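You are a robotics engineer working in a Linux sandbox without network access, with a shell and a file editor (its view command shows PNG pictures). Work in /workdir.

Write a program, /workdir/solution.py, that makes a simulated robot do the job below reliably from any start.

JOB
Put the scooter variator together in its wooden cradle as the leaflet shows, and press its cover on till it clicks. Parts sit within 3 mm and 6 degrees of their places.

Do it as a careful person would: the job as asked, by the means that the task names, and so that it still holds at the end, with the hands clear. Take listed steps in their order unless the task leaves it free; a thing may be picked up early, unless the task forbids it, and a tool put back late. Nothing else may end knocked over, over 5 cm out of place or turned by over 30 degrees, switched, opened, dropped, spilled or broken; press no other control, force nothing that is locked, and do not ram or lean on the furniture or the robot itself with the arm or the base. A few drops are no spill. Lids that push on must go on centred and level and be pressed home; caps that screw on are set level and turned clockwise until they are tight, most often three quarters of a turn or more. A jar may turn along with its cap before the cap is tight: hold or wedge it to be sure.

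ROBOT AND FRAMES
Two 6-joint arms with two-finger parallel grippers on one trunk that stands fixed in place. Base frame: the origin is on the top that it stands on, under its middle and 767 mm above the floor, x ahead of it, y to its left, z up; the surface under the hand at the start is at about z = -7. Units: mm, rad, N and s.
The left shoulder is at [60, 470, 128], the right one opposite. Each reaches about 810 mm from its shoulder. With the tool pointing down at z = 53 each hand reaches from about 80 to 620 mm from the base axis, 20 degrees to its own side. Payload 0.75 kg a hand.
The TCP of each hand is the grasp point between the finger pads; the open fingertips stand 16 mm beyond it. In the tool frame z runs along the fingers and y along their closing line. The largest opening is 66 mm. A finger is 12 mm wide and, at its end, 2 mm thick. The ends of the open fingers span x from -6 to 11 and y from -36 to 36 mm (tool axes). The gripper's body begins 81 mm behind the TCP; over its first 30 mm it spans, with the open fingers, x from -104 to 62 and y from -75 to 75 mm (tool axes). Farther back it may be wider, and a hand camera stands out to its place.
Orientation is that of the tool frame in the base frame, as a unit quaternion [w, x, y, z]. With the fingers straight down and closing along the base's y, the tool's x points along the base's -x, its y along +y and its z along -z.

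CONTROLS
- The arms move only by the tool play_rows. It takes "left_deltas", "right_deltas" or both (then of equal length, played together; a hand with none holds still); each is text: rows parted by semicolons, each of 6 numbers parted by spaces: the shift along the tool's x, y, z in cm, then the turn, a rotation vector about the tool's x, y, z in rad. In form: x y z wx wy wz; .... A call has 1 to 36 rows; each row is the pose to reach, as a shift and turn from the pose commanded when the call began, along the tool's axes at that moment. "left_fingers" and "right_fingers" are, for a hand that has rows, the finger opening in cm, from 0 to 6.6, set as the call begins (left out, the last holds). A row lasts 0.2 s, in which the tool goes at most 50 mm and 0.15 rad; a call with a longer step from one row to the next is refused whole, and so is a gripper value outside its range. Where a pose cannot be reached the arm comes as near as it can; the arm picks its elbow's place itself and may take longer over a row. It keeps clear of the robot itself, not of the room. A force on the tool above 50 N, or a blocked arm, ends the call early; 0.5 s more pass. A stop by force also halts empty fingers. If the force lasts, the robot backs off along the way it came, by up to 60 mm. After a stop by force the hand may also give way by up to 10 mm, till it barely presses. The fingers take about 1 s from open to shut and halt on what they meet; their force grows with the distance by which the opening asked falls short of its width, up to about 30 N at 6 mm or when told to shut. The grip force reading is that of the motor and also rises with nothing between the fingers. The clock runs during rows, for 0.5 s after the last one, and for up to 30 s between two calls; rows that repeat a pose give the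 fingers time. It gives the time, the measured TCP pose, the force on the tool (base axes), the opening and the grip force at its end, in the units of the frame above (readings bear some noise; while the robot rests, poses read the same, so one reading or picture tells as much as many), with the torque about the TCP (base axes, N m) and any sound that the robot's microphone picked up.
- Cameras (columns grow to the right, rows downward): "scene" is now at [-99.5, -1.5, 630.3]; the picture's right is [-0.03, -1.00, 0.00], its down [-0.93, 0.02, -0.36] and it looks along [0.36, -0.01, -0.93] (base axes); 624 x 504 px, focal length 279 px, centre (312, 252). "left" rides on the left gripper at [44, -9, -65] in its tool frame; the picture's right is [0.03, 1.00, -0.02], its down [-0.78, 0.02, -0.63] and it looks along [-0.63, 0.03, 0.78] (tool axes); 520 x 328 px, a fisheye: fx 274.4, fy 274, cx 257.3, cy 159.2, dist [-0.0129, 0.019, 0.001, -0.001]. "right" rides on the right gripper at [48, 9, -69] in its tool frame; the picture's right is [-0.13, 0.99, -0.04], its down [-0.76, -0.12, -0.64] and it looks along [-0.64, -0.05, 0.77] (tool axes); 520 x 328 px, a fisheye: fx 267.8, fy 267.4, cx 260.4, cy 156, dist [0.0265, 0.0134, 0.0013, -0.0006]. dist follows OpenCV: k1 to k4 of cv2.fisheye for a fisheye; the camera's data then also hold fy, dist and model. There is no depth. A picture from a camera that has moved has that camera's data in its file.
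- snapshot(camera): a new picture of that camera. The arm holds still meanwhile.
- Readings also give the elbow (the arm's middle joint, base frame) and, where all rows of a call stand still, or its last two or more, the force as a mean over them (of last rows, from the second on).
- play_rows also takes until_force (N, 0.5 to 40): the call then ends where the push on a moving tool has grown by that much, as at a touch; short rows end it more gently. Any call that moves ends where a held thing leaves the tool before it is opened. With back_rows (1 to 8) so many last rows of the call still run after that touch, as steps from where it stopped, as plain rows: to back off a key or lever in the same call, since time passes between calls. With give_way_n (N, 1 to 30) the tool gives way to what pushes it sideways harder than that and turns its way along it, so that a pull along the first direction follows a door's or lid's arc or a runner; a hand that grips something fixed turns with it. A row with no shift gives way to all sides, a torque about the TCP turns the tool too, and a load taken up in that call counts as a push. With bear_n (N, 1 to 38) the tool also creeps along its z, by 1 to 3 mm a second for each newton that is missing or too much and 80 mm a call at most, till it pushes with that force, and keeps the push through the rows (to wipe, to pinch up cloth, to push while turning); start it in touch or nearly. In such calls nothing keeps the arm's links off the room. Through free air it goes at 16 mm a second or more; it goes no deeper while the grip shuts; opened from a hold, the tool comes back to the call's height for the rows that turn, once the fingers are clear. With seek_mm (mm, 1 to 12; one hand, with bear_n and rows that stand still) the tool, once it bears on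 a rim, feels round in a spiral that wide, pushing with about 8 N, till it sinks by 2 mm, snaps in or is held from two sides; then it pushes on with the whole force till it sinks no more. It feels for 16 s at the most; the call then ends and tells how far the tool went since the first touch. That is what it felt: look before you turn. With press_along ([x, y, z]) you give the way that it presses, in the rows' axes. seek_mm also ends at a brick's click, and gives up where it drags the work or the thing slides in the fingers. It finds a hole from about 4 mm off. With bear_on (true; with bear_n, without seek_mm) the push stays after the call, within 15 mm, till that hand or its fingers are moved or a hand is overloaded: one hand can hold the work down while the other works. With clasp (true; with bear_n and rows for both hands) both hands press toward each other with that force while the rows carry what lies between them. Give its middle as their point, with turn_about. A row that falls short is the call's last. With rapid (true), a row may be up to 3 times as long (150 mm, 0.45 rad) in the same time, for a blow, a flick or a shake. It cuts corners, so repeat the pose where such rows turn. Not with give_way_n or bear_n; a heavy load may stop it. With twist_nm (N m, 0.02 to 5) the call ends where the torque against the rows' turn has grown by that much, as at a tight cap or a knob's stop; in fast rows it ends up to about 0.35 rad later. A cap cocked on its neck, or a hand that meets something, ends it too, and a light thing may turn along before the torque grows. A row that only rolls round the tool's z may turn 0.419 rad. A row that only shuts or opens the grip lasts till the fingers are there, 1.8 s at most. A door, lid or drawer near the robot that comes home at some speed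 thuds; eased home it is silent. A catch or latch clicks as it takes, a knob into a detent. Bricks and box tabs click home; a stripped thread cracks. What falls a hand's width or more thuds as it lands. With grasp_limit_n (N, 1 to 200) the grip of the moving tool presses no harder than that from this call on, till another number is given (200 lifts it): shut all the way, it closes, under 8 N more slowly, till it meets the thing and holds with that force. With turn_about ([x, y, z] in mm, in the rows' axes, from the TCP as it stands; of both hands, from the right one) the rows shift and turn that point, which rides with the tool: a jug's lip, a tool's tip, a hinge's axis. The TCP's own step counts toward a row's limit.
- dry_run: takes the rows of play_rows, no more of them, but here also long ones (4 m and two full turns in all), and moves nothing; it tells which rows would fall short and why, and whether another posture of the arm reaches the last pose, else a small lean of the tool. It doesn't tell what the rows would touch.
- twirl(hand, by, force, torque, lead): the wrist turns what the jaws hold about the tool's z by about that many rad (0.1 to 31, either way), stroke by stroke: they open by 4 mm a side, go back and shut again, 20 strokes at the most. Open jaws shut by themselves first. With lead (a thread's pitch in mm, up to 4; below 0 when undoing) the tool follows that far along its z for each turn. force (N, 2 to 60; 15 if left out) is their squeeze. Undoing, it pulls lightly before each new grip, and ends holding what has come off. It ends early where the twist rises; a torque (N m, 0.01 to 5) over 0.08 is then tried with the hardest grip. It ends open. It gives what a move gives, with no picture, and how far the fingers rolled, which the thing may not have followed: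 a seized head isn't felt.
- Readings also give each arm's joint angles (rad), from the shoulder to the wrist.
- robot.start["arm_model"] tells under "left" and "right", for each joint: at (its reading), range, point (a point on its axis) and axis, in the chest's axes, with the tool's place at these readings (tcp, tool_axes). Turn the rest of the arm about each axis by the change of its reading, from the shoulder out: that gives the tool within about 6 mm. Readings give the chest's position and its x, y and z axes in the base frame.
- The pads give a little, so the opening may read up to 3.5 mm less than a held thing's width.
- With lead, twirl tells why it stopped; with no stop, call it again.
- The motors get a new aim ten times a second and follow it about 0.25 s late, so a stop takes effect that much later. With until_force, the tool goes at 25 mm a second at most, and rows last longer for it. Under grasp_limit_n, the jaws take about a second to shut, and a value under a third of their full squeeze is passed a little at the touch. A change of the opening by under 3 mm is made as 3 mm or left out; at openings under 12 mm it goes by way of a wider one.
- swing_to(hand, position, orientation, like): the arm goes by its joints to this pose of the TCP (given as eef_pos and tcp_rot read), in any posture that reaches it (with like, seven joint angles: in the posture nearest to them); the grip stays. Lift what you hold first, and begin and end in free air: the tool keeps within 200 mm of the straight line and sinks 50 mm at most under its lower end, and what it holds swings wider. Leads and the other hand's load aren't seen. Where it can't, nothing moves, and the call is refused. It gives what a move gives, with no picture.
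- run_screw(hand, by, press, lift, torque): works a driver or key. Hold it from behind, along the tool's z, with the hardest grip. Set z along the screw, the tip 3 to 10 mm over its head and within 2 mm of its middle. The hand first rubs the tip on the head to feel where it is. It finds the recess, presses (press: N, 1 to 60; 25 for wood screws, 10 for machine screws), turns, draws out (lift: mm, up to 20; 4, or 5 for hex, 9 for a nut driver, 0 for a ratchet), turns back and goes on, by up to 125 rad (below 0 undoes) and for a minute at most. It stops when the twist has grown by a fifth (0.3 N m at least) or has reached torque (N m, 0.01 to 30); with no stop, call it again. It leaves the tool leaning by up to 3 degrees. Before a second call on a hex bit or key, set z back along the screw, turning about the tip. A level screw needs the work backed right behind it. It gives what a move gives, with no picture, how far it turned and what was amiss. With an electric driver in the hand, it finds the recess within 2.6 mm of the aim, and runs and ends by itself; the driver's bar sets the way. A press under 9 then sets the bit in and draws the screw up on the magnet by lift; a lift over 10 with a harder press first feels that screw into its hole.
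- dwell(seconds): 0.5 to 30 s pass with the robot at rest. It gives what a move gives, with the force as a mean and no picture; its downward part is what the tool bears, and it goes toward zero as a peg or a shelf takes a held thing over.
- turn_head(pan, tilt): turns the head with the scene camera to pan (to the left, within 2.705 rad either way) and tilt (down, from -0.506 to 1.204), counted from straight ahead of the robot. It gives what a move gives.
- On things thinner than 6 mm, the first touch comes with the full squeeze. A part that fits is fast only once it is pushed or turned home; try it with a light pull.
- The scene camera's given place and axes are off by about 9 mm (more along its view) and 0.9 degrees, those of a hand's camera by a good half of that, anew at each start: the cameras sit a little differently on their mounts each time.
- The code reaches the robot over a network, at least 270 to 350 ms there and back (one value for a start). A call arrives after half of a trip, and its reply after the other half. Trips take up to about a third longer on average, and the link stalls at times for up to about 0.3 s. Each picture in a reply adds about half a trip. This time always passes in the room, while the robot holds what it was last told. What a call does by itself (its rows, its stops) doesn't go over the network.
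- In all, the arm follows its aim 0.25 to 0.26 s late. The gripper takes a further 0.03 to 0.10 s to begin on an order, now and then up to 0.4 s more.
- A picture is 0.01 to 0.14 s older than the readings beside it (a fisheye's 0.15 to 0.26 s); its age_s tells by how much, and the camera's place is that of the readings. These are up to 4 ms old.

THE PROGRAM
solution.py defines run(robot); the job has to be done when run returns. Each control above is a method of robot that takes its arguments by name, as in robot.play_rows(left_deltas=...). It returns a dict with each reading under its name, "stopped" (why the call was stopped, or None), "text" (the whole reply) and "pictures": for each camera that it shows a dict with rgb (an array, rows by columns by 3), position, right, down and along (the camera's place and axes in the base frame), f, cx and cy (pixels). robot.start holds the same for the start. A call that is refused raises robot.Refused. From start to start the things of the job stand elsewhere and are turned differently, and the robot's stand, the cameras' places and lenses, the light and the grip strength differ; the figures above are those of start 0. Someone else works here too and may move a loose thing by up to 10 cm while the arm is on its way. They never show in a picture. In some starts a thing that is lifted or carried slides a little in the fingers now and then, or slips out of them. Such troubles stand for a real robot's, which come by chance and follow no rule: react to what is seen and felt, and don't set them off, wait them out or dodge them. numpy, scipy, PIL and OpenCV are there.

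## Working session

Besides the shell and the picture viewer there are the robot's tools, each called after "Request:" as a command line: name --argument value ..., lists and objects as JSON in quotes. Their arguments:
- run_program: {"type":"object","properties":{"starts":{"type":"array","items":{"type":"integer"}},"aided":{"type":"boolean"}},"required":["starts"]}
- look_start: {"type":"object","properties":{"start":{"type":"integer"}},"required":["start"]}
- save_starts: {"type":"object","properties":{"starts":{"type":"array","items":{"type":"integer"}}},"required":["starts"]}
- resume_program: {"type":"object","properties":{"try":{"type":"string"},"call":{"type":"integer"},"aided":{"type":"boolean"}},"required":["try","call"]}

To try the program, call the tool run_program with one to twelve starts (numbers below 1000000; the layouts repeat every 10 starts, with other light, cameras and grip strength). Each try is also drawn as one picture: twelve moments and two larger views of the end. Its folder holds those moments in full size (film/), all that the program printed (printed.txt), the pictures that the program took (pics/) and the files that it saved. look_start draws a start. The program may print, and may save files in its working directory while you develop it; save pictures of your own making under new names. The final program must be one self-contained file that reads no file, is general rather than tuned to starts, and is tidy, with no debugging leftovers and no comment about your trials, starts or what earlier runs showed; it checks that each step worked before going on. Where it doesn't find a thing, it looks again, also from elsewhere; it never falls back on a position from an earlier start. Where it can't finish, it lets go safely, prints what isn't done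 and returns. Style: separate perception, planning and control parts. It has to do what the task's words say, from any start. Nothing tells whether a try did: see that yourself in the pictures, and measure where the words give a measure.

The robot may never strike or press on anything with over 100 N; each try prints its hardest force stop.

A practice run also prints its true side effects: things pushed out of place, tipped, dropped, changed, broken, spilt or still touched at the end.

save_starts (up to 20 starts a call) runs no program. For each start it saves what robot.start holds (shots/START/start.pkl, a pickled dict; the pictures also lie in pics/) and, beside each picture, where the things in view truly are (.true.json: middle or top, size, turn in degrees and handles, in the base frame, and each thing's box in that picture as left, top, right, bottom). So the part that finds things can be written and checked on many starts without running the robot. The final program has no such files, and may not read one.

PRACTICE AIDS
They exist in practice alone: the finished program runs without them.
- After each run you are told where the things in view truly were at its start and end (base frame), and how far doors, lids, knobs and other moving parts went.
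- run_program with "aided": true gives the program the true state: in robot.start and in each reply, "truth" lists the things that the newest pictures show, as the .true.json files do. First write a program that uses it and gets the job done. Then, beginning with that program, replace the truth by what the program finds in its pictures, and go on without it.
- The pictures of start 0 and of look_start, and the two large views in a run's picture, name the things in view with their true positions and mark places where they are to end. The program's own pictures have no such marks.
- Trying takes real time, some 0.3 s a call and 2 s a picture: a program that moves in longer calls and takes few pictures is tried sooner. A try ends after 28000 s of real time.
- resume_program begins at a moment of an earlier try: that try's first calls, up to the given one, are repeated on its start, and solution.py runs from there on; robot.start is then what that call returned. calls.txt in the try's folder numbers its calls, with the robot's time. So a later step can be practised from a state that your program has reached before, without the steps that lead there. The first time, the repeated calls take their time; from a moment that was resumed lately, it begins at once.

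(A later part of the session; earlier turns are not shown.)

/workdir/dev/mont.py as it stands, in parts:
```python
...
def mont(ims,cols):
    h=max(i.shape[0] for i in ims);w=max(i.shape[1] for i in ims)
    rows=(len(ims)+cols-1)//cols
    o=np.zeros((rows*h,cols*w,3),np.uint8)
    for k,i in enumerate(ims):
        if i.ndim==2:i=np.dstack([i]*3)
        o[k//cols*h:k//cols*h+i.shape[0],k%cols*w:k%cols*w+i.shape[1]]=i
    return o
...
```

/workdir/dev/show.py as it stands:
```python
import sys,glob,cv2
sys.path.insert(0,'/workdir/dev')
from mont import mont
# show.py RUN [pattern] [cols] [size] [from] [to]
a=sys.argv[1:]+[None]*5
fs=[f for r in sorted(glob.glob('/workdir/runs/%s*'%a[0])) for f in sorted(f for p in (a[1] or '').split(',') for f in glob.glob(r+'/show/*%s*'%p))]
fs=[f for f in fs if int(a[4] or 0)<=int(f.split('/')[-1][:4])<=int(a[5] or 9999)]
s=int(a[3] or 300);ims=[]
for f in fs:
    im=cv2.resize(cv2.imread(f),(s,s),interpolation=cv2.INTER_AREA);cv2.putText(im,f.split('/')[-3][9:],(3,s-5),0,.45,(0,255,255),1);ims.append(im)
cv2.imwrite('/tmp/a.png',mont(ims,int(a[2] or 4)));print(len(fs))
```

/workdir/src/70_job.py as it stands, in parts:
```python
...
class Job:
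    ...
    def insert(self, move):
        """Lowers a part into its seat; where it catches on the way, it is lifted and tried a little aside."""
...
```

```bash
cd /workdir; grep -v -E "cand|creep|seen|CHECKP" runs/021_start70/log.txt | cut -c1-230 | head -150
```

```text
[60 107] prepared 10 scale 1.000
[60 107] insert roller [-18.38 204.5   10.63] left yaw -4 pitch -0 room 0.68 -> yaw -91 pitch -12 room 0.65 w 13.6/22.6
[66 145]   track [ 0.04  0.06  0.01 -0.09  0.15 -0.03] 0.79
[68 151]   hover [-0.1  -0.15  0.23 -0.    0.01  1.24] 0.94
[76 160]   grip -0.6 [ 0.62 -0.48  0.36  0.31  0.19 -0.09]
[79 166]   held [ 0.12 -0.22  0.07] [-0.18  0.02 -0.45] 0.83 pulley [ 0.48 -0.31] -0.02 0.85
[90 178]   down left -0.8 r 24.25 a -150.6 z -6.89 yaw 30.0 tilt 0.1
[99 193]   track [-0.05 -0.3  -0.06  0.    0.12  0.12] 0.79
[99 193]   review 1 truth (r24.0 a-27 z-8 y-29 t90) pyaw -91.0
[99 193] insert roller [-57.6  209.51  10.45] left yaw -182 pitch 0 room 0.66 -> yaw 29 pitch -12 room 0.60 w 13.6/22.6
[101 202]   hover [-0.03  0.24  0.17  0.    0.02  2.02] 0.92
[110 213]   grip -0.6 [-0.16 -0.44  1.41 -0.14 -0.12 -0.5 ]
[113 222]   held [ 0.31 -0.07 -0.34] [-0.16 -0.03 -0.15] 0.90 pulley [0.05 0.34] -0.11 0.78
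[125 235]   down left 0.3 r 24.03 a -29.6 z -5.74 yaw -210.3 tilt 0.8
[134 250]   track [-0.02 -0.16  0.12 -0.09  0.02 -0.31] 0.79
[134 250]   review 2 truth (r23.7 a89 z-8 y90 t90) (r25.0 a-29 z-8 y-29 t90) pyaw -91.0
[134 250] insert roller [-57.04 144.11  10.69] left yaw -2 pitch 8 room 0.80 -> yaw 29 pitch 8 room 0.61 w 13.6/22.6
[136 254]   hover [-0.08  0.19  0.17 -0.   -0.03  1.14] 0.96
[144 264]   grip -0.6 [ 0.28  0.41  1.07  0.19 -0.03 -0.5 ]
[147 268]   held [ 0.42  0.03 -0.36] [-0.32 -0.03  0.03] 0.95 pulley [-0.4   0.07] 0.07 0.82
[161 284]   down left -0.8 r 24.58 a 150.3 z -6.90 yaw -30.2 tilt -1.0
[170 299]   track [-0.01  0.2   0.04 -0.06  0.05 -0.06] 0.81
[170 299]   review 3 truth (r23.7 a89 z-8 y90 t90) (r25.1 a-90 z-8 y-90 t90) (r25.0 a-29 z-8 y-29 t90) pyaw -91.0
[170 299] insert roller [ 69.34 251.38  10.19] left yaw -30 pitch 0 room 0.74 -> yaw -31 pitch -12 room 0.66 w 13.6/22.6
[172 304]   hover [-0.23 -0.28  0.24 -0.    0.06  2.42] 0.96
[181 314]   grip -0.6 [ 0.62  0.    1.3   0.18 -0.15 -0.36]
[184 320]   held [ 0.19 -0.08 -0.26] [-0.35 -0.05  0.18] 0.88 pulley [ 0.43 -0.04] 0.04 0.80
[196 333]   down left 0.4 r 24.28 a -89.8 z -5.72 yaw 89.8 tilt 0.4
[205 348]   track [-0.15 -0.2  -0.28  0.03  0.08 -0.12] 0.81
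[205 348]   review 4 truth (r23.7 a89 z-8 y90 t90) (r25.1 a-90 z-8 y-90 t90) (r25.0 a-29 z-8 y-29 t90) (r24.7 a29 z-8 y30 t90) pyaw -91.0
[205 348] insert roller [ -0.09 114.62  10.11] left yaw -180 pitch 8 room 0.70 -> yaw -91 pitch 8 room 0.58 w 13.6/22.6
[207 352]   hover [-0.1  -0.26  0.18  0.    0.02  1.07] 0.93
[215 362]   grip -0.6 [ 1.23  0.52 -0.34 -0.09  0.21  0.09]
[218 368]   held [ 0.19 -0.17 -0.35] [-0.07 -0.   -0.58] 0.91 pulley [ 0.03 -0.07] -0.07 0.81
[230 381]   down left -0.4 r 24.52 a 31.3 z -6.35 yaw 29.8 tilt -0.0
[239 396]   track [-0.01  0.14  0.28  0.    0.    0.32] 0.82
[239 396]   review 5 truth (r24.6 a88 z-8 y90 t90) (r24.2 a-89 z-8 y-90 t90) (r25.0 a-29 z-8 y-29 t90) (r25.1 a32 z-8 y30 t90) (r24.0 a151 z-8 y149 t90) pyaw -91.0
[239 396] insert roller [-57.31 114.58  10.23] left yaw 0 pitch 8 room 0.86 -> yaw -31 pitch 8 room 0.58 w 13.6/22.6
[241 400]   hover [-0.   -0.15  0.17  0.   -0.01 -0.83] 0.94
[249 410]   grip -0.5 [ 0.57  0.44  1.55  0.21 -0.09 -0.24]
[252 414]   held [ 0.28 -0.18 -0.47] [-0.01 -0.03 -0.75] 0.93 pulley [0.08 0.18] -0.30 0.86
[262 425]   down left 0.3 r 24.46 a 88.9 z -5.83 yaw -90.6 tilt 0.1
[271 440]   track [-0.01 -0.15 -0.33  0.05  0.05 -0.14] 0.82
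[271 440]   review 6 truth (r24.6 a88 z-8 y90 t90) (r24.2 a-89 z-8 y-90 t90) (r23.3 a-150 z-8 y-151 t90) (r25.0 a-29 z-8 y-29 t90) (r25.1 a32 z-8 y30 t90) (r24.0 a151 z-8 y149 t90) pyaw -91.0
[271 440] insert ramp plate [ -49.49 -128.72   11.03] right yaw 89 pitch -8 room 0.67 -> yaw 59 pitch -8 room 0.56 w 26.2/35.2
[278 462]   track [ 0.34  0.18  0.35  0.03 -0.04 -0.03] 0.80
[280 470]   hover [ 0.01  0.22  0.05 -0.    0.    0.03] 0.67
[288 479]   grip -0.4 [ 0.12  0.02  0.38 -0.02 -0.12  0.13]
[291 483]   held [-0.05 -0.04 -0.  ] [ 0.15 -0.39 -0.04] 0.58 pulley [-0.26  0.21] -0.02 0.73
[302 495]   down left 0.2 r 0.13 a 10.9 z 0.21 yaw -0.2 tilt 0.1
[311 510]   track [-0.46  0.05  0.06 -0.03 -0.1   0.06] 0.76
[311 510]   review 7 truth (r1.0 a61 z6 y90 t0) pyaw -91.0
[318 532]   examined [ 23.72 151.92   8.61] [-0.02 -0.01  1.  ] 0.75
[318 532] insert slide piece [ 23.72 151.92   8.61] left yaw -13 pitch 0 room 0.76 -> yaw -181 pitch -1 room 0.68 w 14.7/23.7
[320 540]   hover [-0.03  0.3   0.2  -0.01 -0.    0.65] 0.81
[327 549]   grip -1.1 [ 0.32 -0.45  1.24 -0.21  0.07 -0.04]
[330 556]   held [0.33 0.08 0.09] [-0.54  1.55  0.01] 0.44 pulley [ 0.23 -0.21] -0.24 0.80
[341 568]   down left -0.6 r 37.08 a 120.1 z 2.71 yaw -240.2 tilt 0.6
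[350 584]   track [-0.34 -0.05 -0.18  0.04 -0.01 -0.3 ] 0.82
[350 584]   review 8 truth (r37.0 a-121 z4 y-120 t0) pyaw -91.0
[356 608]   examined [-134.85   38.74   -4.25] [ 1.    0.01 -0.01] 0.58
[356 608] turn slide piece [-134.85   38.74   -4.25] left yaw -29 pitch -40 room 0.48 -> yaw -180 pitch 46 room 0.82 w 14.7/23.7 [-85.13  70.11   7.25] [0.07 0.   1.  ]
[359 622]   hover [-0.12  0.37 -0.69  1.31  0.01 -0.01] 0.54
[368 632]   grip -1.4 [-3.01 -1.95 -0.05  0.89 -0.64  0.04]
[387 666]   examined [-86.05  67.65   8.57] [ 0.   -0.01  1.  ] 0.75
[387 666] insert slide piece [-86.05  67.65   8.57] left yaw -1 pitch 0 room 0.80 -> yaw -121 pitch -0 room 0.68 w 14.7/23.7
[390 678]   hover [-0.18 -0.23  0.13  0.   -0.    0.01] 0.74
[397 686]   grip -1.1 [-0.44  0.57  0.67 -0.2   0.03 -0.14]
[400 693]   held [-0.27  0.11 -0.07] [-0.97 -1.27 -0.17] 0.57 pulley [0.42 0.38] 0.51 0.87
[411 705]   down left 0.1 r 37.38 a -0.1 z 3.53 yaw 0.6 tilt 0.7
[420 721]   track [ 0.25 -0.3  -0.02 -0.02  0.07  0.32] 0.78
[420 721]   review 9 truth (r38.6 a120 z4 y120 t0) (r37.0 a-121 z4 y-120 t0) pyaw -91.0
[484 855]   examined [-151.93   51.99   -2.68] [ 0.    0.01 -1.  ] 0.49
[484 855] SETBACK the slide piece is not where it was expected
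[491 869]   track [-0.03  0.72 -0.17 -0.01 -0.1  -0.27] 0.80
[491 869]   review 9 truth (r38.6 a120 z4 y120 t0) (r37.0 a-121 z4 y-120 t0) pyaw -91.0
[497 892]   looked round; missing 0
[503 903]   examined [-151.77   52.06   -2.96] [-0. -0. -1.] 0.48
[503 903] SETBACK the slide piece is not where it was expected
[510 919]   track [ 0.07 -0.41  0.06 -0.06  0.06  0.1 ] 0.76
[510 919]   review 9 truth (r38.6 a120 z4 y120 t0) (r37.0 a-121 z4 y-120 t0) pyaw -91.0
[516 942]   looked round; missing 0
[522 952]   examined [-152.21   52.52   -2.73] [-0.01  0.   -1.  ] 0.46
[522 952] SETBACK the slide piece is not where it was expected
[529 966]   track [ 0.11  0.33  0.03 -0.09  0.01 -0.07] 0.79
[529 966]   review 9 truth (r38.6 a120 z4 y120 t0) (r37.0 a-121 z4 y-120 t0) pyaw -91.0
[535 988]   looked round; missing 0
[541 999]   examined [-151.98   52.02   -2.27] [-0.    0.01 -1.  ] 0.51
[541 999] turn slide piece [-151.98   52.02   -2.27] left yaw -117 pitch 40 room 0.45 -> yaw 0 pitch -45 room 0.81 w 12.4/21.4 [-85.1   70.08   7.36] [-0.    1.   -0.07]
[543 1008]   hover [ 0.25  0.    0.   -0.    0.   -0.3 ] 0.54
[550 1016]   grip -1.2 [-0.18  0.69  0.99  0.3   0.    0.38]
[568 1051]   examined [-83.91  68.99   8.33] [-0.    1.   -0.02] 0.53
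[568 1051] turn slide piece [-83.91  68.99   8.33] left yaw -180 pitch -32 room 0.67 -> yaw -180 pitch 49 room 0.80 w 12.4/21.4 [-85.1   70.08   7.25] [-0.    0.17  0.98]
[570 1059]   hover [-0.2  -0.12 -0.11 -0.    0.76 -0.01] 0.61
[578 1068]   grip -1.4 [ 0.74 -0.25  1.56  0.    0.07 -0.25]
[596 1099]   examined [-86.13  68.22   8.61] [-0. -0.  1.] 0.73
[596 1099] insert slide piece [-86.13  68.22   8.61] left yaw 90 pitch -8 room 0.25 -> yaw -61 pitch -8 room 0.58 w 14.7/23.7
[599 1113]   hover [ 0.04  0.14  0.17 -0.   -0.    0.1 ] 0.83
[606 1121]   grip -1.1 [-0.47 -0.3   0.84  0.04 -0.08 -0.03]
[609 1129]   held [-0.22  0.05  0.26] [-0.75  0.3  -0.48] 0.68 pulley [0.4  0.04] 0.22 0.76
[621 1142]   down left 0.2 r 37.43 a -119.6 z 3.54 yaw -119.6 tilt 0.5
[630 1157]   track [-0.09 -0.2   0.19 -0.    0.06  0.11] 0.82
[630 1157]   review 10 truth (r38.1 a121 z4 y120 t0) (r38.0 a-121 z4 y-120 t0) (r36.2 a-1 z4 y0 t0) pyaw -91.0
[630 1157] insert cover [  34.65 -202.96    1.72] right yaw -270 pitch -8 room 0.70 -> yaw 59 pitch -8 room 0.57 w 36.0/45.0
[637 1178]   track [ 0.05  0.01 -0.05  0.05  0.02 -0.03] 0.79
[639 1186]   hover [-0.43  0.03 -0.25  0.    0.   -0.12] 0.77
[647 1196]   grip -0.2 [ 0.33  0.54  0.98  0.21 -0.22 -0.26]
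[650 1201]   held [-0.21 -0.02  0.39] [ 0.   -0.28 -0.  ] 0.78 pulley [ 0.11 -0.2 ] -0.00 0.27
[664 1216] !! play_rows None ['heard: snap']
[664 1216]   down left -0.6 r 0.46 a 46.5 z -5.23 yaw -90.4 tilt 1.0
[667 1221] SETBACK the right hand found no place to look from
[668 1223] SETBACK the right hand found no place to look from
[669 1224] SETBACK the right hand found no place to look from
[670 1226] SETBACK the right hand found no place to look from
[671 1228] SETBACK the right hand found no place to look from
[672 1229] SETBACK the right hand found no place to look from
[673 1231] SETBACK the right hand found no place to look from
[673 1231] SETBACK the right hand found no place to look from
[673 1231] SETBACK the right hand found no place to look from
[673 1231] SETBACK the right hand found no place to look from
[673 1231] SETBACK the right hand found no place to look from
[673 1231] SETBACK the right hand found no place to look from
[674 1239] end; cpu 129
```

```bash
cd /workdir && for s in 65 69 63; do echo == $s; grep -E "prepared|SETB|!!|unwedge|turn |burden|examined|down left|looked|REFU" runs/021_start$s/log.txt | grep -v "no place" | cut -c1-200; done
```

```text
== 65
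[60 106] prepared 11 scale 1.029
[90 169]   down left -0.4 r 25.11 a -151.1 z -6.35 yaw 29.7 tilt 0.0
[124 221]   down left -0.2 r 25.11 a -30.8 z -6.31 yaw -210.3 tilt -0.0
[156 266]   down left 0.1 r 24.68 a -89.5 z -6.01 yaw -90.2 tilt -0.4
[189 311]   down left -0.1 r 25.05 a 151.0 z -6.14 yaw -29.8 tilt -0.6
[222 359]   down left -0.2 r 24.77 a 30.9 z -6.37 yaw -150.0 tilt 0.2
[231 374] unwedge [ -0.25 114.78   9.89] left yaw 1 pitch -0 room 0.77 -> yaw -89 pitch -0 room 0.77 w 17.8/26.8
[247 410]   burden -5.3 3.1
[269 450]   examined [  0.2  113.83  10.47] [-0.    0.01  1.  ] 0.83
[293 478]   down left -0.2 r 24.53 a 87.9 z -6.37 yaw -90.1 tilt 0.2
[332 548]   down left 0.1 r 0.12 a -68.5 z 0.11 yaw 0.1 tilt 0.5
[348 582]   examined [ 87.84 196.78   8.25] [-0.01 -0.    1.  ] 0.77
[372 613]   down left -0.5 r 37.14 a 120.0 z 2.87 yaw -239.8 tilt 0.1
[387 640]   examined [  0.26 201.45   8.52] [-0. -0.  1.] 0.71
[411 680]   down left 0.4 r 37.00 a -0.6 z 3.87 yaw 0.3 tilt 0.7
[426 708]   examined [  0.34 162.2    8.51] [-0.01  0.01  1.  ] 0.75
[452 743]   down left -0.3 r 37.28 a -119.8 z 3.11 yaw -120.2 tilt 0.8
[492 813]   down left 4.2 r 2.10 a -8.0 z -0.53 yaw -135.4 tilt 1.3
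[511 832]   down left 3.0 r 4.48 a 13.7 z -1.70 yaw -134.8 tilt 2.7
== 69
[60 110] prepared 11 scale 1.027
[92 186]   down left 0.4 r 25.20 a -29.0 z -5.74 yaw -30.2 tilt 0.4
[133 264]   down left -0.6 r 24.33 a -149.3 z -6.77 yaw -150.2 tilt 0.1
[166 314]   down left 0.4 r 25.24 a -89.2 z -5.57 yaw 89.5 tilt 0.3
[201 368]   down left -0.8 r 24.70 a 150.6 z -6.88 yaw -29.7 tilt -0.1
[234 420]   down left 0.2 r 24.74 a 89.8 z -5.89 yaw -269.6 tilt 0.1
[269 472]   down left 0.2 r 24.02 a 28.8 z -5.85 yaw -150.4 tilt 0.2
[311 556]   down left 0.5 r 0.56 a 3.0 z 0.48 yaw -239.5 tilt 0.1
[327 592]   examined [39.98 86.94  8.26] [-0.01 -0.01  1.  ] 0.80
[352 628]   down left 0.3 r 36.69 a -0.4 z 3.63 yaw 0.1 tilt 0.9
[367 657]   examined [-57.71 120.79   8.63] [-0.   -0.01  1.  ] 0.72
[392 695]   down left -0.1 r 36.83 a 120.9 z 3.32 yaw -240.1 tilt 1.1
[407 728]   examined [-131.46   67.98   -2.84] [0. 0. 1.] 0.63
[434 763]   down left -0.5 r 37.54 a -120.0 z 2.94 yaw -119.9 tilt 1.2
[478 836]   down left 0.4 r 1.08 a -6.2 z -4.25 yaw -120.3 tilt 1.3
== 63
[60 103] prepared 11 scale 1.046
[90 168]   down left -0.0 r 24.70 a -89.4 z -6.12 yaw -89.5 tilt -0.3
[123 219]   down left -0.6 r 24.71 a -29.3 z -6.65 yaw -209.9 tilt -0.5
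[156 265]   down left -0.0 r 24.29 a 149.8 z -6.09 yaw -29.6 tilt 0.0
[189 310]   down left -0.6 r 25.01 a -148.7 z -6.63 yaw -149.9 tilt 0.2
[225 364]   down left 0.5 r 24.76 a 29.6 z -5.62 yaw 30.4 tilt -0.6
[258 415]   down left -0.8 r 25.50 a 90.6 z -6.84 yaw -89.7 tilt 0.2
[298 486]   down left 0.1 r 0.84 a 115.9 z 0.09 yaw -119.9 tilt 0.0
[314 520]   examined [-70.34 280.71  -3.45] [ 0. -0.  1.] 0.77
[337 554]   down left -0.4 r 37.50 a -0.7 z 3.03 yaw -0.7 tilt 0.1
[352 582]   examined [122.59 279.1   -4.62] [-1.    0.   -0.01] 0.67
[352 582] turn slide piece [122.59 279.1   -4.62] left yaw -264 pitch 40 room 0.71 -> yaw -150 pitch -46 room 0.77 w 15.4/24.4 [-86.19  62.25   7.25] [-0.07  0.    1.  ]
[380 634]   examined [-86.73  62.81   7.74] [-0.01 -0.    1.  ] 0.78
[406 665]   down left -0.4 r 36.97 a 120.8 z 3.01 yaw -239.7 tilt 1.3
[421 694]   examined [-144.52  258.58   -3.23] [-0.   -0.01 -1.  ] 0.56
[421 694] turn slide piece [-144.52  258.58   -3.23] left yaw -109 pitch 40 room 0.84 -> yaw 0 pitch -46 room 0.65 w 15.4/24.4 [ 33.52 105.35   6.21] [-1.   -0.   -0.07]
[448 737]   examined [ 34.72 103.74   6.59] [-1.  0. -0.] 0.68
[448 737] turn slide piece [ 34.72 103.74   6.59] left yaw -180 pitch -32 room 0.57 -> yaw 90 pitch 48 room 0.61 w 15.4/24.4 [ 33.52 167.6    7.25] [-0.17  0.    0.98]
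[476 790]   examined [ 34.45 168.4    7.6 ] [0.02 0.01 1.  ] 0.82
[502 827]   down left -0.5 r 37.94 a -120.3 z 2.96 yaw -119.9 tilt 1.0
[543 893]   down left 3.1 r 2.41 a -9.8 z -1.63 yaw 29.9 tilt 1.5
[560 910]   down left 0.2 r 0.57 a -0.3 z -4.37 yaw 29.9 tilt 1.3
```

```bash
cd /workdir && python dev/show.py 021 examined 6 250 && echo
```

```text
22
```

View /tmp/a.png

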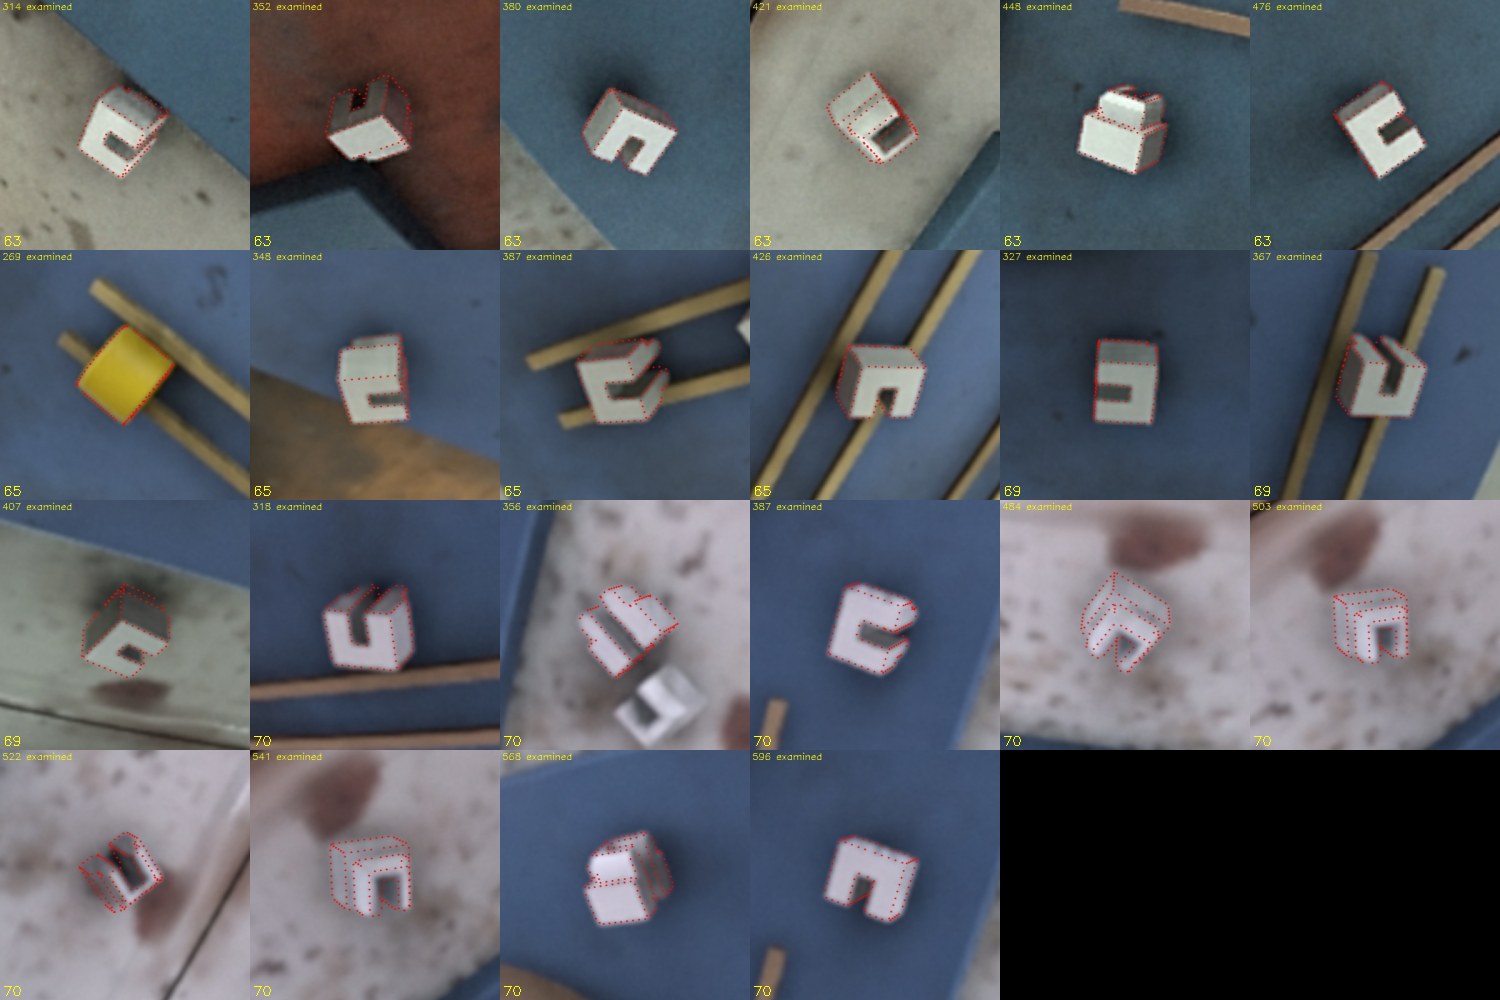

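```bash
cd /workdir && for s in 65 63 69 70; do echo == $s; awk '/insert cover/{f=1} f' runs/021_start$s/log.txt | grep -v -E "no place" | awk '/held/{g=1} g' | cut -c1-170 | grep -v -E "creep \[[^]]* (1[0-9]|2[0-9])\.[0-9 ]*\] sink"; done
```

```text
== 65
[480 800]   held [-0.07 -0.17 -0.1 ] [ 0.21  0.22 -0.14] 0.82 pulley [0. 0.] 0.00 0.00
[488 809]       creep [0.16 0.36 9.82] sink 3.2 [2.7, 6.9, 2.1]
[489 810]       creep [-0.16  0.01  7.61] sink 3.2 [3.0, 6.3, 1.8]
[490 811]       creep [ 0.74 -0.26  7.62] sink 3.2 [1.4, 2.0, 1.9]
[491 812]       creep [ 1.25 -0.35  6.05] sink 3.2 [3.0, 5.3, 5.3]
[492 813]       creep [ 2.09 -0.53  4.19] sink 3.2 [3.2, 6.7, 6.7]
[492 813]   down left 4.2 r 2.10 a -8.0 z -0.53 yaw -135.4 tilt 1.3
[495 815]   held [ 1.91  0.09 -0.57] [-0.16  4.59  0.13] 0.82 pulley [0. 0.] 0.00 0.00
[505 826]       creep [-0.08  0.49  9.2 ] sink 3.2 [1.7, 4.0, 2.6]
[506 827]       creep [-0.08  0.11  7.37] sink 3.2 [1.2, 2.4, 2.1]
[507 828]       creep [ 0.61 -0.07  6.85] sink 3.2 [1.3, 1.1, 4.8]
[508 829]       creep [ 1.92 -0.03  6.02] sink 3.2 [-0.7, 0.6, 6.8]
[509 830]       creep [2.62 0.03 5.01] sink 3.2 [1.2, 0.1, 7.0]
[510 831]       creep [3.67 0.32 3.07] sink 3.0 [1.8, 6.1, 12.1]
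[511 832]       creep [4.02 0.17 2.98] sink 1.8 [1.8, 8.6, 11.7]
[511 832]   down left 3.0 r 4.48 a 13.7 z -1.70 yaw -134.8 tilt 2.7
[521 854] end; cpu 54
== 63
[531 880]   held [ 0.06 -0.08  0.36] [ 0.18 -0.24 -0.06] 0.87 pulley [ 0.   -0.01] -0.00 0.00
[539 889]       creep [ 0.94 -0.21  9.25] sink 3.2 [0.6, 1.7, 2.4]
[540 890]       creep [ 0.62 -0.1   6.67] sink 3.2 [0.0, 0.9, 2.6]
[541 891]       creep [ 1.88 -0.03  5.23] sink 3.2 [2.0, 3.9, 4.7]
[542 892]       creep [ 2.43 -0.41  3.23] sink 3.2 [2.8, 6.4, 9.5]
[543 893]       creep [ 2.48 -0.41  3.11] sink 2.0 [2.7, 7.4, 10.4]
[543 893]   down left 3.1 r 2.41 a -9.8 z -1.63 yaw 29.9 tilt 1.5
[546 896]   held [ 2.58  0.42 -0.66] [-0.9   5.93  0.47] 0.88 pulley [-0.21  0.28] 0.00 0.03
[554 904]       creep [-0.24 -0.17  8.6 ] sink 3.2 [2.6, 6.1, 0.2]
[555 905]       creep [-0.46 -0.1   6.29] sink 3.2 [3.0, 5.3, 0.0]
[556 906]       creep [0.86 0.12 5.92] sink 3.2 [3.1, 4.4, 3.3]
[557 907]       creep [1.58 0.16 5.39] sink 3.2 [2.0, 4.3, 4.1]
[558 908]       creep [1.07 0.45 1.16] sink 3.2 [2.8, 5.1, 2.4]
[559 909]       creep [1.09 0.49 0.95] sink 1.1 [1.6, 4.9, 4.7]
[560 910]       creep [1.2  0.35 0.24] sink 1.1 [2.4, 7.5, 6.1]
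[560 910]   down left 0.2 r 0.57 a -0.3 z -4.37 yaw 29.9 tilt 1.3
[570 933] end; cpu 60
== 69
[463 820]   held [0.16 0.01 0.41] [-0.05 -0.18 -0.  ] 0.76 pulley [ 0.21 -0.39] -0.00 0.26
[471 829]       creep [0.11 0.34 8.85] sink 3.2 [2.8, 8.0, 2.1]
[472 830]       creep [0.4  0.13 6.49] sink 3.2 [2.3, 6.5, 1.4]
[473 831]       creep [ 0.01 -0.1   4.03] sink 3.2 [3.5, 6.5, 0.7]
[474 832]       creep [ 0.42 -0.18  2.92] sink 2.8 [1.8, 5.0, 3.3]
[475 833]       creep [ 0.58 -0.29  2.53] sink 1.7 [0.6, 3.5, 2.4]
[476 834]       creep [ 0.61 -0.12  1.08] sink 1.5 [2.3, 5.0, 4.1]
[477 835]       creep [ 0.8  -0.04  0.86] sink 1.1 [2.8, 5.5, 6.3]
[478 836]       creep [ 1.1  -0.14  0.36] sink 1.1 [4.8, 7.9, 9.8]
[478 836]   down left 0.4 r 1.08 a -6.2 z -4.25 yaw -120.3 tilt 1.3
[488 861] end; cpu 58
== 70
[650 1201]   held [-0.21 -0.02  0.39] [ 0.   -0.28 -0.  ] 0.78 pulley [ 0.11 -0.2 ] -0.00 0.27
[658 1210]       creep [-0.95  0.    8.55] sink 3.2 [4.3, 8.2, 1.7]
[659 1211]       creep [-0.41  0.13  6.53] sink 3.2 [2.7, 5.7, 1.8]
[660 1212]       creep [0.49 0.12 5.47] sink 3.2 [2.7, 3.2, 2.4]
[661 1213]       creep [0.49 0.33 3.19] sink 3.2 [2.2, 3.4, 2.6]
[662 1214]       creep [0.22 0.25 1.29] sink 1.9 [1.8, 5.2, 2.7]
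[663 1215]       creep [0.16 0.48 0.75] sink 1.1 [3.0, 5.3, 3.0]
[664 1216] !! play_rows None ['heard: snap']
[664 1216]       creep [ 0.35  0.31 -0.63] sink 1.1 [4.0, 9.6, 1.7]
[664 1216]   down left -0.6 r 0.46 a 46.5 z -5.23 yaw -90.4 tilt 1.0
[674 1239] end; cpu 129
```

```bash
cd /workdir && python - <<'E'
import cv2,glob,sys
sys.path.insert(0,'dev')
from mont import mont
fs=[]
for s in (65,63,69,70):
    f=sorted(glob.glob(f'runs/021_start{s}/show/*'))
    k=max(i for i,x in enumerate(f) if 'hover' in x)
    fs+=f[k+1:]
print(fs)
cv2.imwrite('/tmp/a.png',mont([cv2.imread(f) for f in fs],4))
E
```

```text
['runs/021_start65/show/0480_held.jpg', 'runs/021_start65/show/0493_down.jpg', 'runs/021_start65/show/0495_held.jpg', 'runs/021_start65/show/0512_down.jpg', 'runs/021_start63/show/0531_held.jpg', 'runs/021_start63/show/0544_down.jpg', 'runs/021_start63/show/0546_held.jpg', 'runs/021_start63/show/0561_down.jpg', 'runs/021_start69/show/0463_held.jpg', 'runs/021_start69/show/0479_down.jpg', 'runs/021_start70/show/0650_held.jpg', 'runs/021_start70/show/0665_down.jpg']
```

View /tmp/a.png

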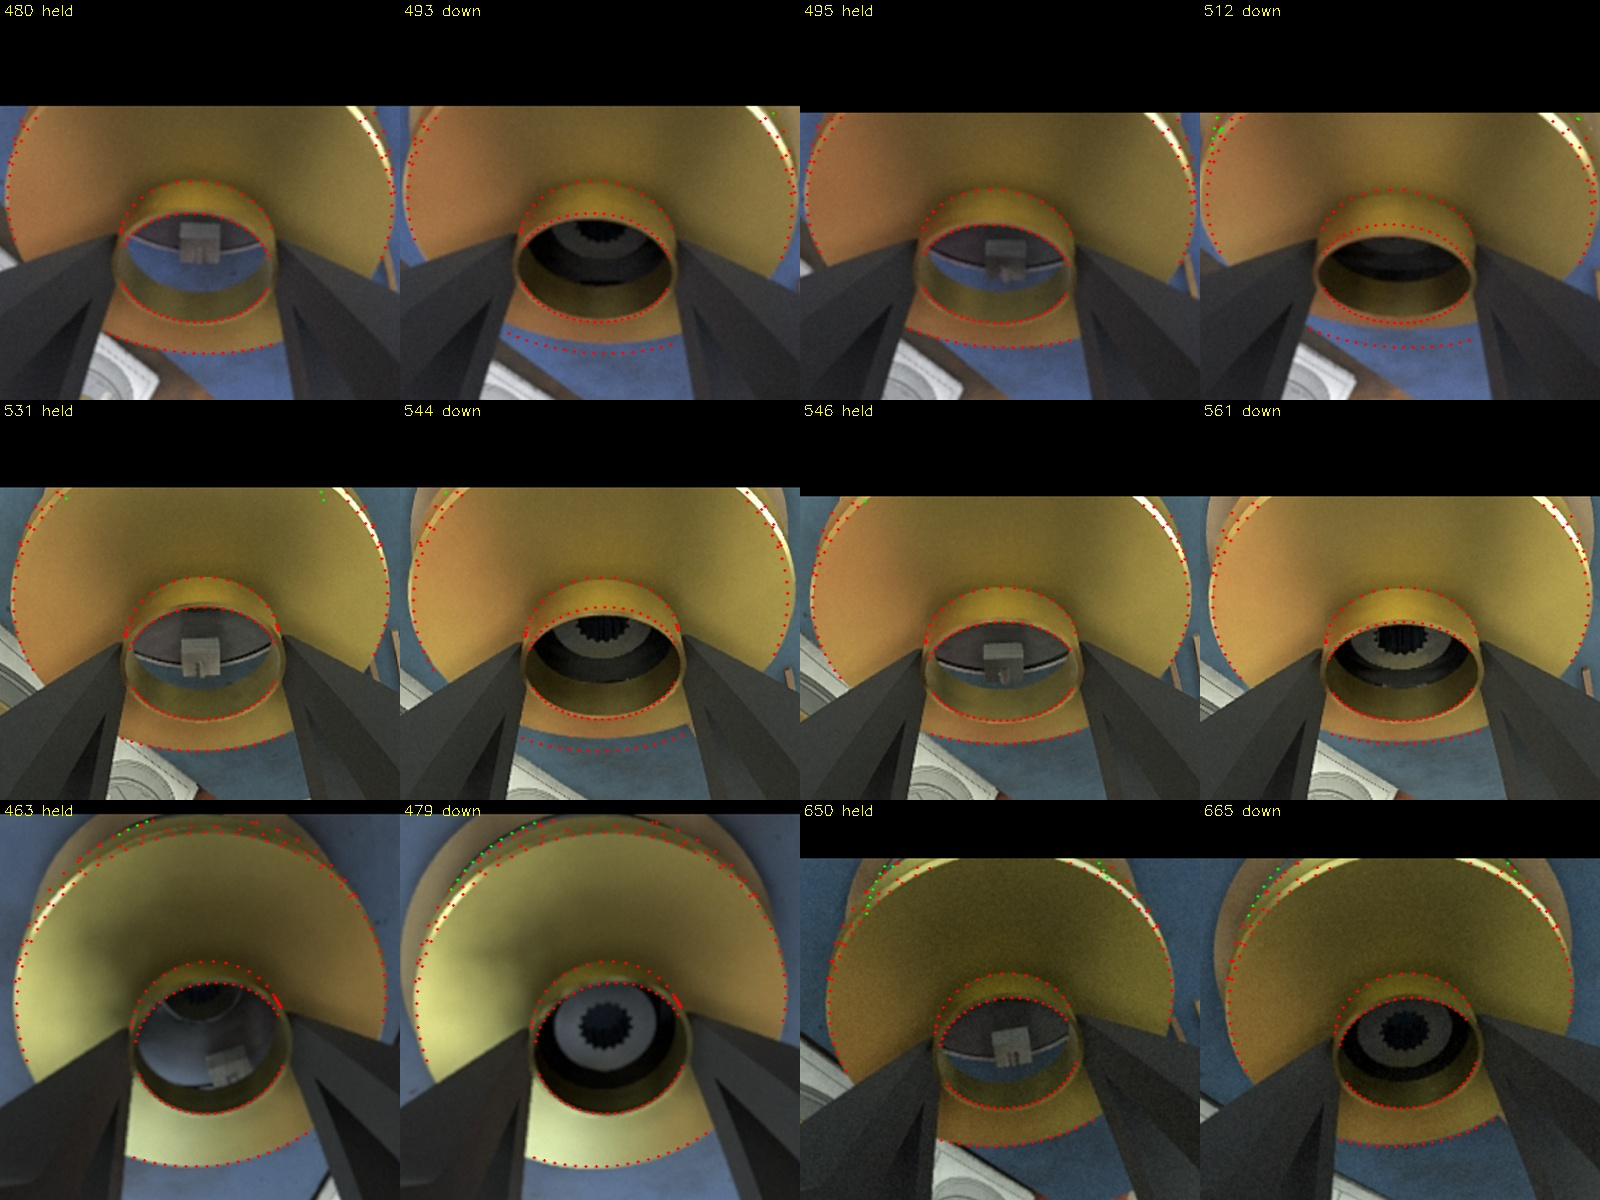

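```bash
cd /workdir
for s in 65 63 69 70; do echo == $s; awk '/insert ramp/{f=1} f' runs/021_start$s/log.txt | grep -E "seen" | cut -c1-170 ; awk '/review 5/{f=1} /insert ramp/{f=0} f' runs/021_start$s/log.txt | grep -E "seen"; done
```

```text
== 65
[341 563]     seen r 0.69 a -55.9 z -0.08 yaw 0.0 tilt 0.5 0.81 True
[381 627]     seen r 37.50 a 119.8 z 3.39 yaw -240.2 tilt 0.2 0.74 True
[420 695]     seen r 37.42 a 0.1 z 3.32 yaw 1.2 tilt 0.2 0.79 True
[420 695]     seen r 37.46 a 120.1 z 3.34 yaw -239.8 tilt 0.6 0.74 True
[461 757]     seen r 37.59 a 0.2 z 3.20 yaw 0.3 tilt 0.3 0.82 True
[461 757]     seen r 37.68 a 119.4 z 3.18 yaw -239.8 tilt 0.1 0.75 True
[461 757]     seen r 36.98 a -119.9 z 3.21 yaw -120.2 tilt 0.3 0.73 True
[263 437]     seen r 24.36 a 30.5 z -9.00 yaw 31.0 tilt -0.9 0.71 True
[263 437]     seen r 24.19 a 150.6 z -8.78 yaw -209.8 tilt 2.2 0.71 True
[263 437]     seen r 24.22 a -150.0 z -8.77 yaw -150.1 tilt 0.8 0.74 True
[263 437]     seen r 24.36 a -90.4 z -9.17 yaw -89.7 tilt 0.4 0.74 True
[263 437]     seen r 24.47 a -29.2 z -9.28 yaw -31.6 tilt 0.1 0.69 True
[302 493]     seen r 24.64 a 30.0 z -9.40 yaw 30.3 tilt 0.5 0.63 True
[302 493]     seen r 24.01 a 89.4 z -9.16 yaw 89.5 tilt 0.1 0.77 True
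[302 493]     seen r 24.35 a 150.2 z -8.75 yaw -210.5 tilt 1.2 0.63 True
[302 493]     seen r 24.55 a -149.0 z -9.25 yaw -149.2 tilt 0.2 0.69 True
[302 493]     seen r 24.04 a -90.0 z -9.11 yaw -90.3 tilt -0.5 0.75 True
[302 493]     seen r 24.45 a -29.4 z -9.12 yaw -30.6 tilt -1.5 0.69 True
== 63
[307 502]     seen r 0.42 a -134.5 z -0.44 yaw -0.2 tilt 0.2 0.82 True
[346 568]     seen r 37.34 a -0.3 z 3.34 yaw 0.4 tilt 0.8 0.84 True
[415 680]     seen r 37.36 a -0.2 z 3.19 yaw -0.7 tilt 0.7 0.79 True
[415 680]     seen r 37.03 a 119.9 z 3.20 yaw -240.1 tilt 0.6 0.79 True
[511 842]     seen r 37.72 a -0.8 z 2.95 yaw -0.5 tilt 0.5 0.81 True
[511 842]     seen r 36.82 a 119.1 z 3.11 yaw -240.9 tilt 1.1 0.75 True
[511 842]     seen r 37.42 a -120.6 z 3.10 yaw -121.4 tilt 0.6 0.74 True
[267 429]     seen r 25.00 a 29.7 z -9.19 yaw 31.1 tilt 0.3 0.67 True
[267 429]     seen r 25.35 a 90.0 z -9.22 yaw 89.5 tilt -0.7 0.75 True
[267 429]     seen r 24.47 a 148.7 z -9.01 yaw -209.5 tilt -0.5 0.74 True
[267 429]     seen r 24.80 a -148.8 z -9.14 yaw -150.0 tilt -0.6 0.70 True
[267 429]     seen r 24.70 a -89.8 z -9.23 yaw -90.3 tilt 0.7 0.76 True
[267 429]     seen r 24.95 a -29.4 z -8.88 yaw -30.3 tilt -0.1 0.72 True
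== 69
[320 571]     seen r 0.62 a 40.5 z -0.04 yaw 0.3 tilt 0.5 0.81 True
[361 644]     seen r 37.86 a 0.7 z 3.24 yaw 0.4 tilt 0.0 0.84 True
[401 712]     seen r 37.73 a 0.4 z 3.28 yaw -0.7 tilt 0.1 0.86 True
[401 712]     seen r 37.07 a 119.5 z 3.11 yaw -240.1 tilt 0.8 0.77 True
[443 778]     seen r 37.81 a 0.3 z 3.36 yaw -0.7 tilt 0.5 0.83 True
[443 778]     seen r 37.10 a 119.5 z 3.17 yaw -240.3 tilt 0.5 0.78 True
[443 778]     seen r 36.97 a -120.2 z 3.25 yaw -120.1 tilt 1.0 0.75 True
[278 487]     seen r 24.21 a 30.4 z -9.02 yaw 29.7 tilt 1.4 0.74 True
[278 487]     seen r 24.11 a 90.0 z -9.06 yaw -269.9 tilt -1.5 0.76 True
[278 487]     seen r 24.56 a 150.0 z -8.86 yaw -208.3 tilt 0.8 0.74 True
[278 487]     seen r 24.40 a -150.2 z -8.92 yaw -150.1 tilt -1.2 0.71 True
[278 487]     seen r 24.98 a -90.3 z -8.86 yaw -91.3 tilt 0.5 0.78 True
[278 487]     seen r 25.37 a -29.1 z -9.04 yaw -30.1 tilt -0.9 0.74 True
== 70
[311 510]     seen r 0.60 a -65.7 z 0.18 yaw -0.3 tilt 0.8 0.76 True
[350 584]     seen r 37.30 a 119.6 z 3.13 yaw -240.2 tilt 1.1 0.71 True
[420 721]     seen r 37.71 a 0.2 z 3.23 yaw 0.3 tilt 0.2 0.75 True
[420 721]     seen r 37.14 a 119.7 z 3.30 yaw -240.1 tilt 1.1 0.70 True
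[420 721]     seen r 38.81 a 0.4 z 12.39 yaw -90.9 tilt 89.6 0.43 False
[491 869]     seen r 37.67 a 0.4 z 3.10 yaw 1.1 tilt 0.5 0.80 True
[491 869]     seen r 37.26 a 120.1 z 3.22 yaw -238.6 tilt 1.1 0.70 True
[491 869]     seen r 41.33 a 119.8 z -3.43 yaw -58.1 tilt 8.9 0.47 False
[510 919]     seen r 37.54 a 0.3 z 3.24 yaw 0.0 tilt 1.1 0.76 True
[510 919]     seen r 37.13 a 119.8 z 3.31 yaw -240.1 tilt 0.6 0.68 True
[529 966]     seen r 37.28 a 0.3 z 3.49 yaw 0.1 tilt 0.5 0.81 True
[529 966]     seen r 37.00 a 120.1 z 3.12 yaw -239.6 tilt 0.3 0.78 True
[630 1157]     seen r 37.66 a 0.3 z 3.41 yaw 0.4 tilt 0.8 0.80 True
[630 1157]     seen r 37.24 a 119.5 z 3.41 yaw -239.5 tilt 0.3 0.73 True
[630 1157]     seen r 36.97 a -120.2 z 3.33 yaw -120.1 tilt 0.4 0.78 True
[271 440]     seen r 24.72 a 30.9 z -8.55 yaw 29.3 tilt 1.0 0.67 True
[271 440]     seen r 24.20 a 89.5 z -8.91 yaw 87.7 tilt 0.3 0.72 True
[271 440]     seen r 24.40 a 150.2 z -8.61 yaw -211.0 tilt 1.9 0.62 True
[271 440]     seen r 24.46 a -148.9 z -8.77 yaw -149.7 tilt -0.9 0.69 True
[271 440]     seen r 24.21 a -89.3 z -8.88 yaw -89.2 tilt -0.9 0.72 True
[271 440]     seen r 24.31 a -29.4 z -8.78 yaw -31.0 tilt -2.0 0.64 True
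```

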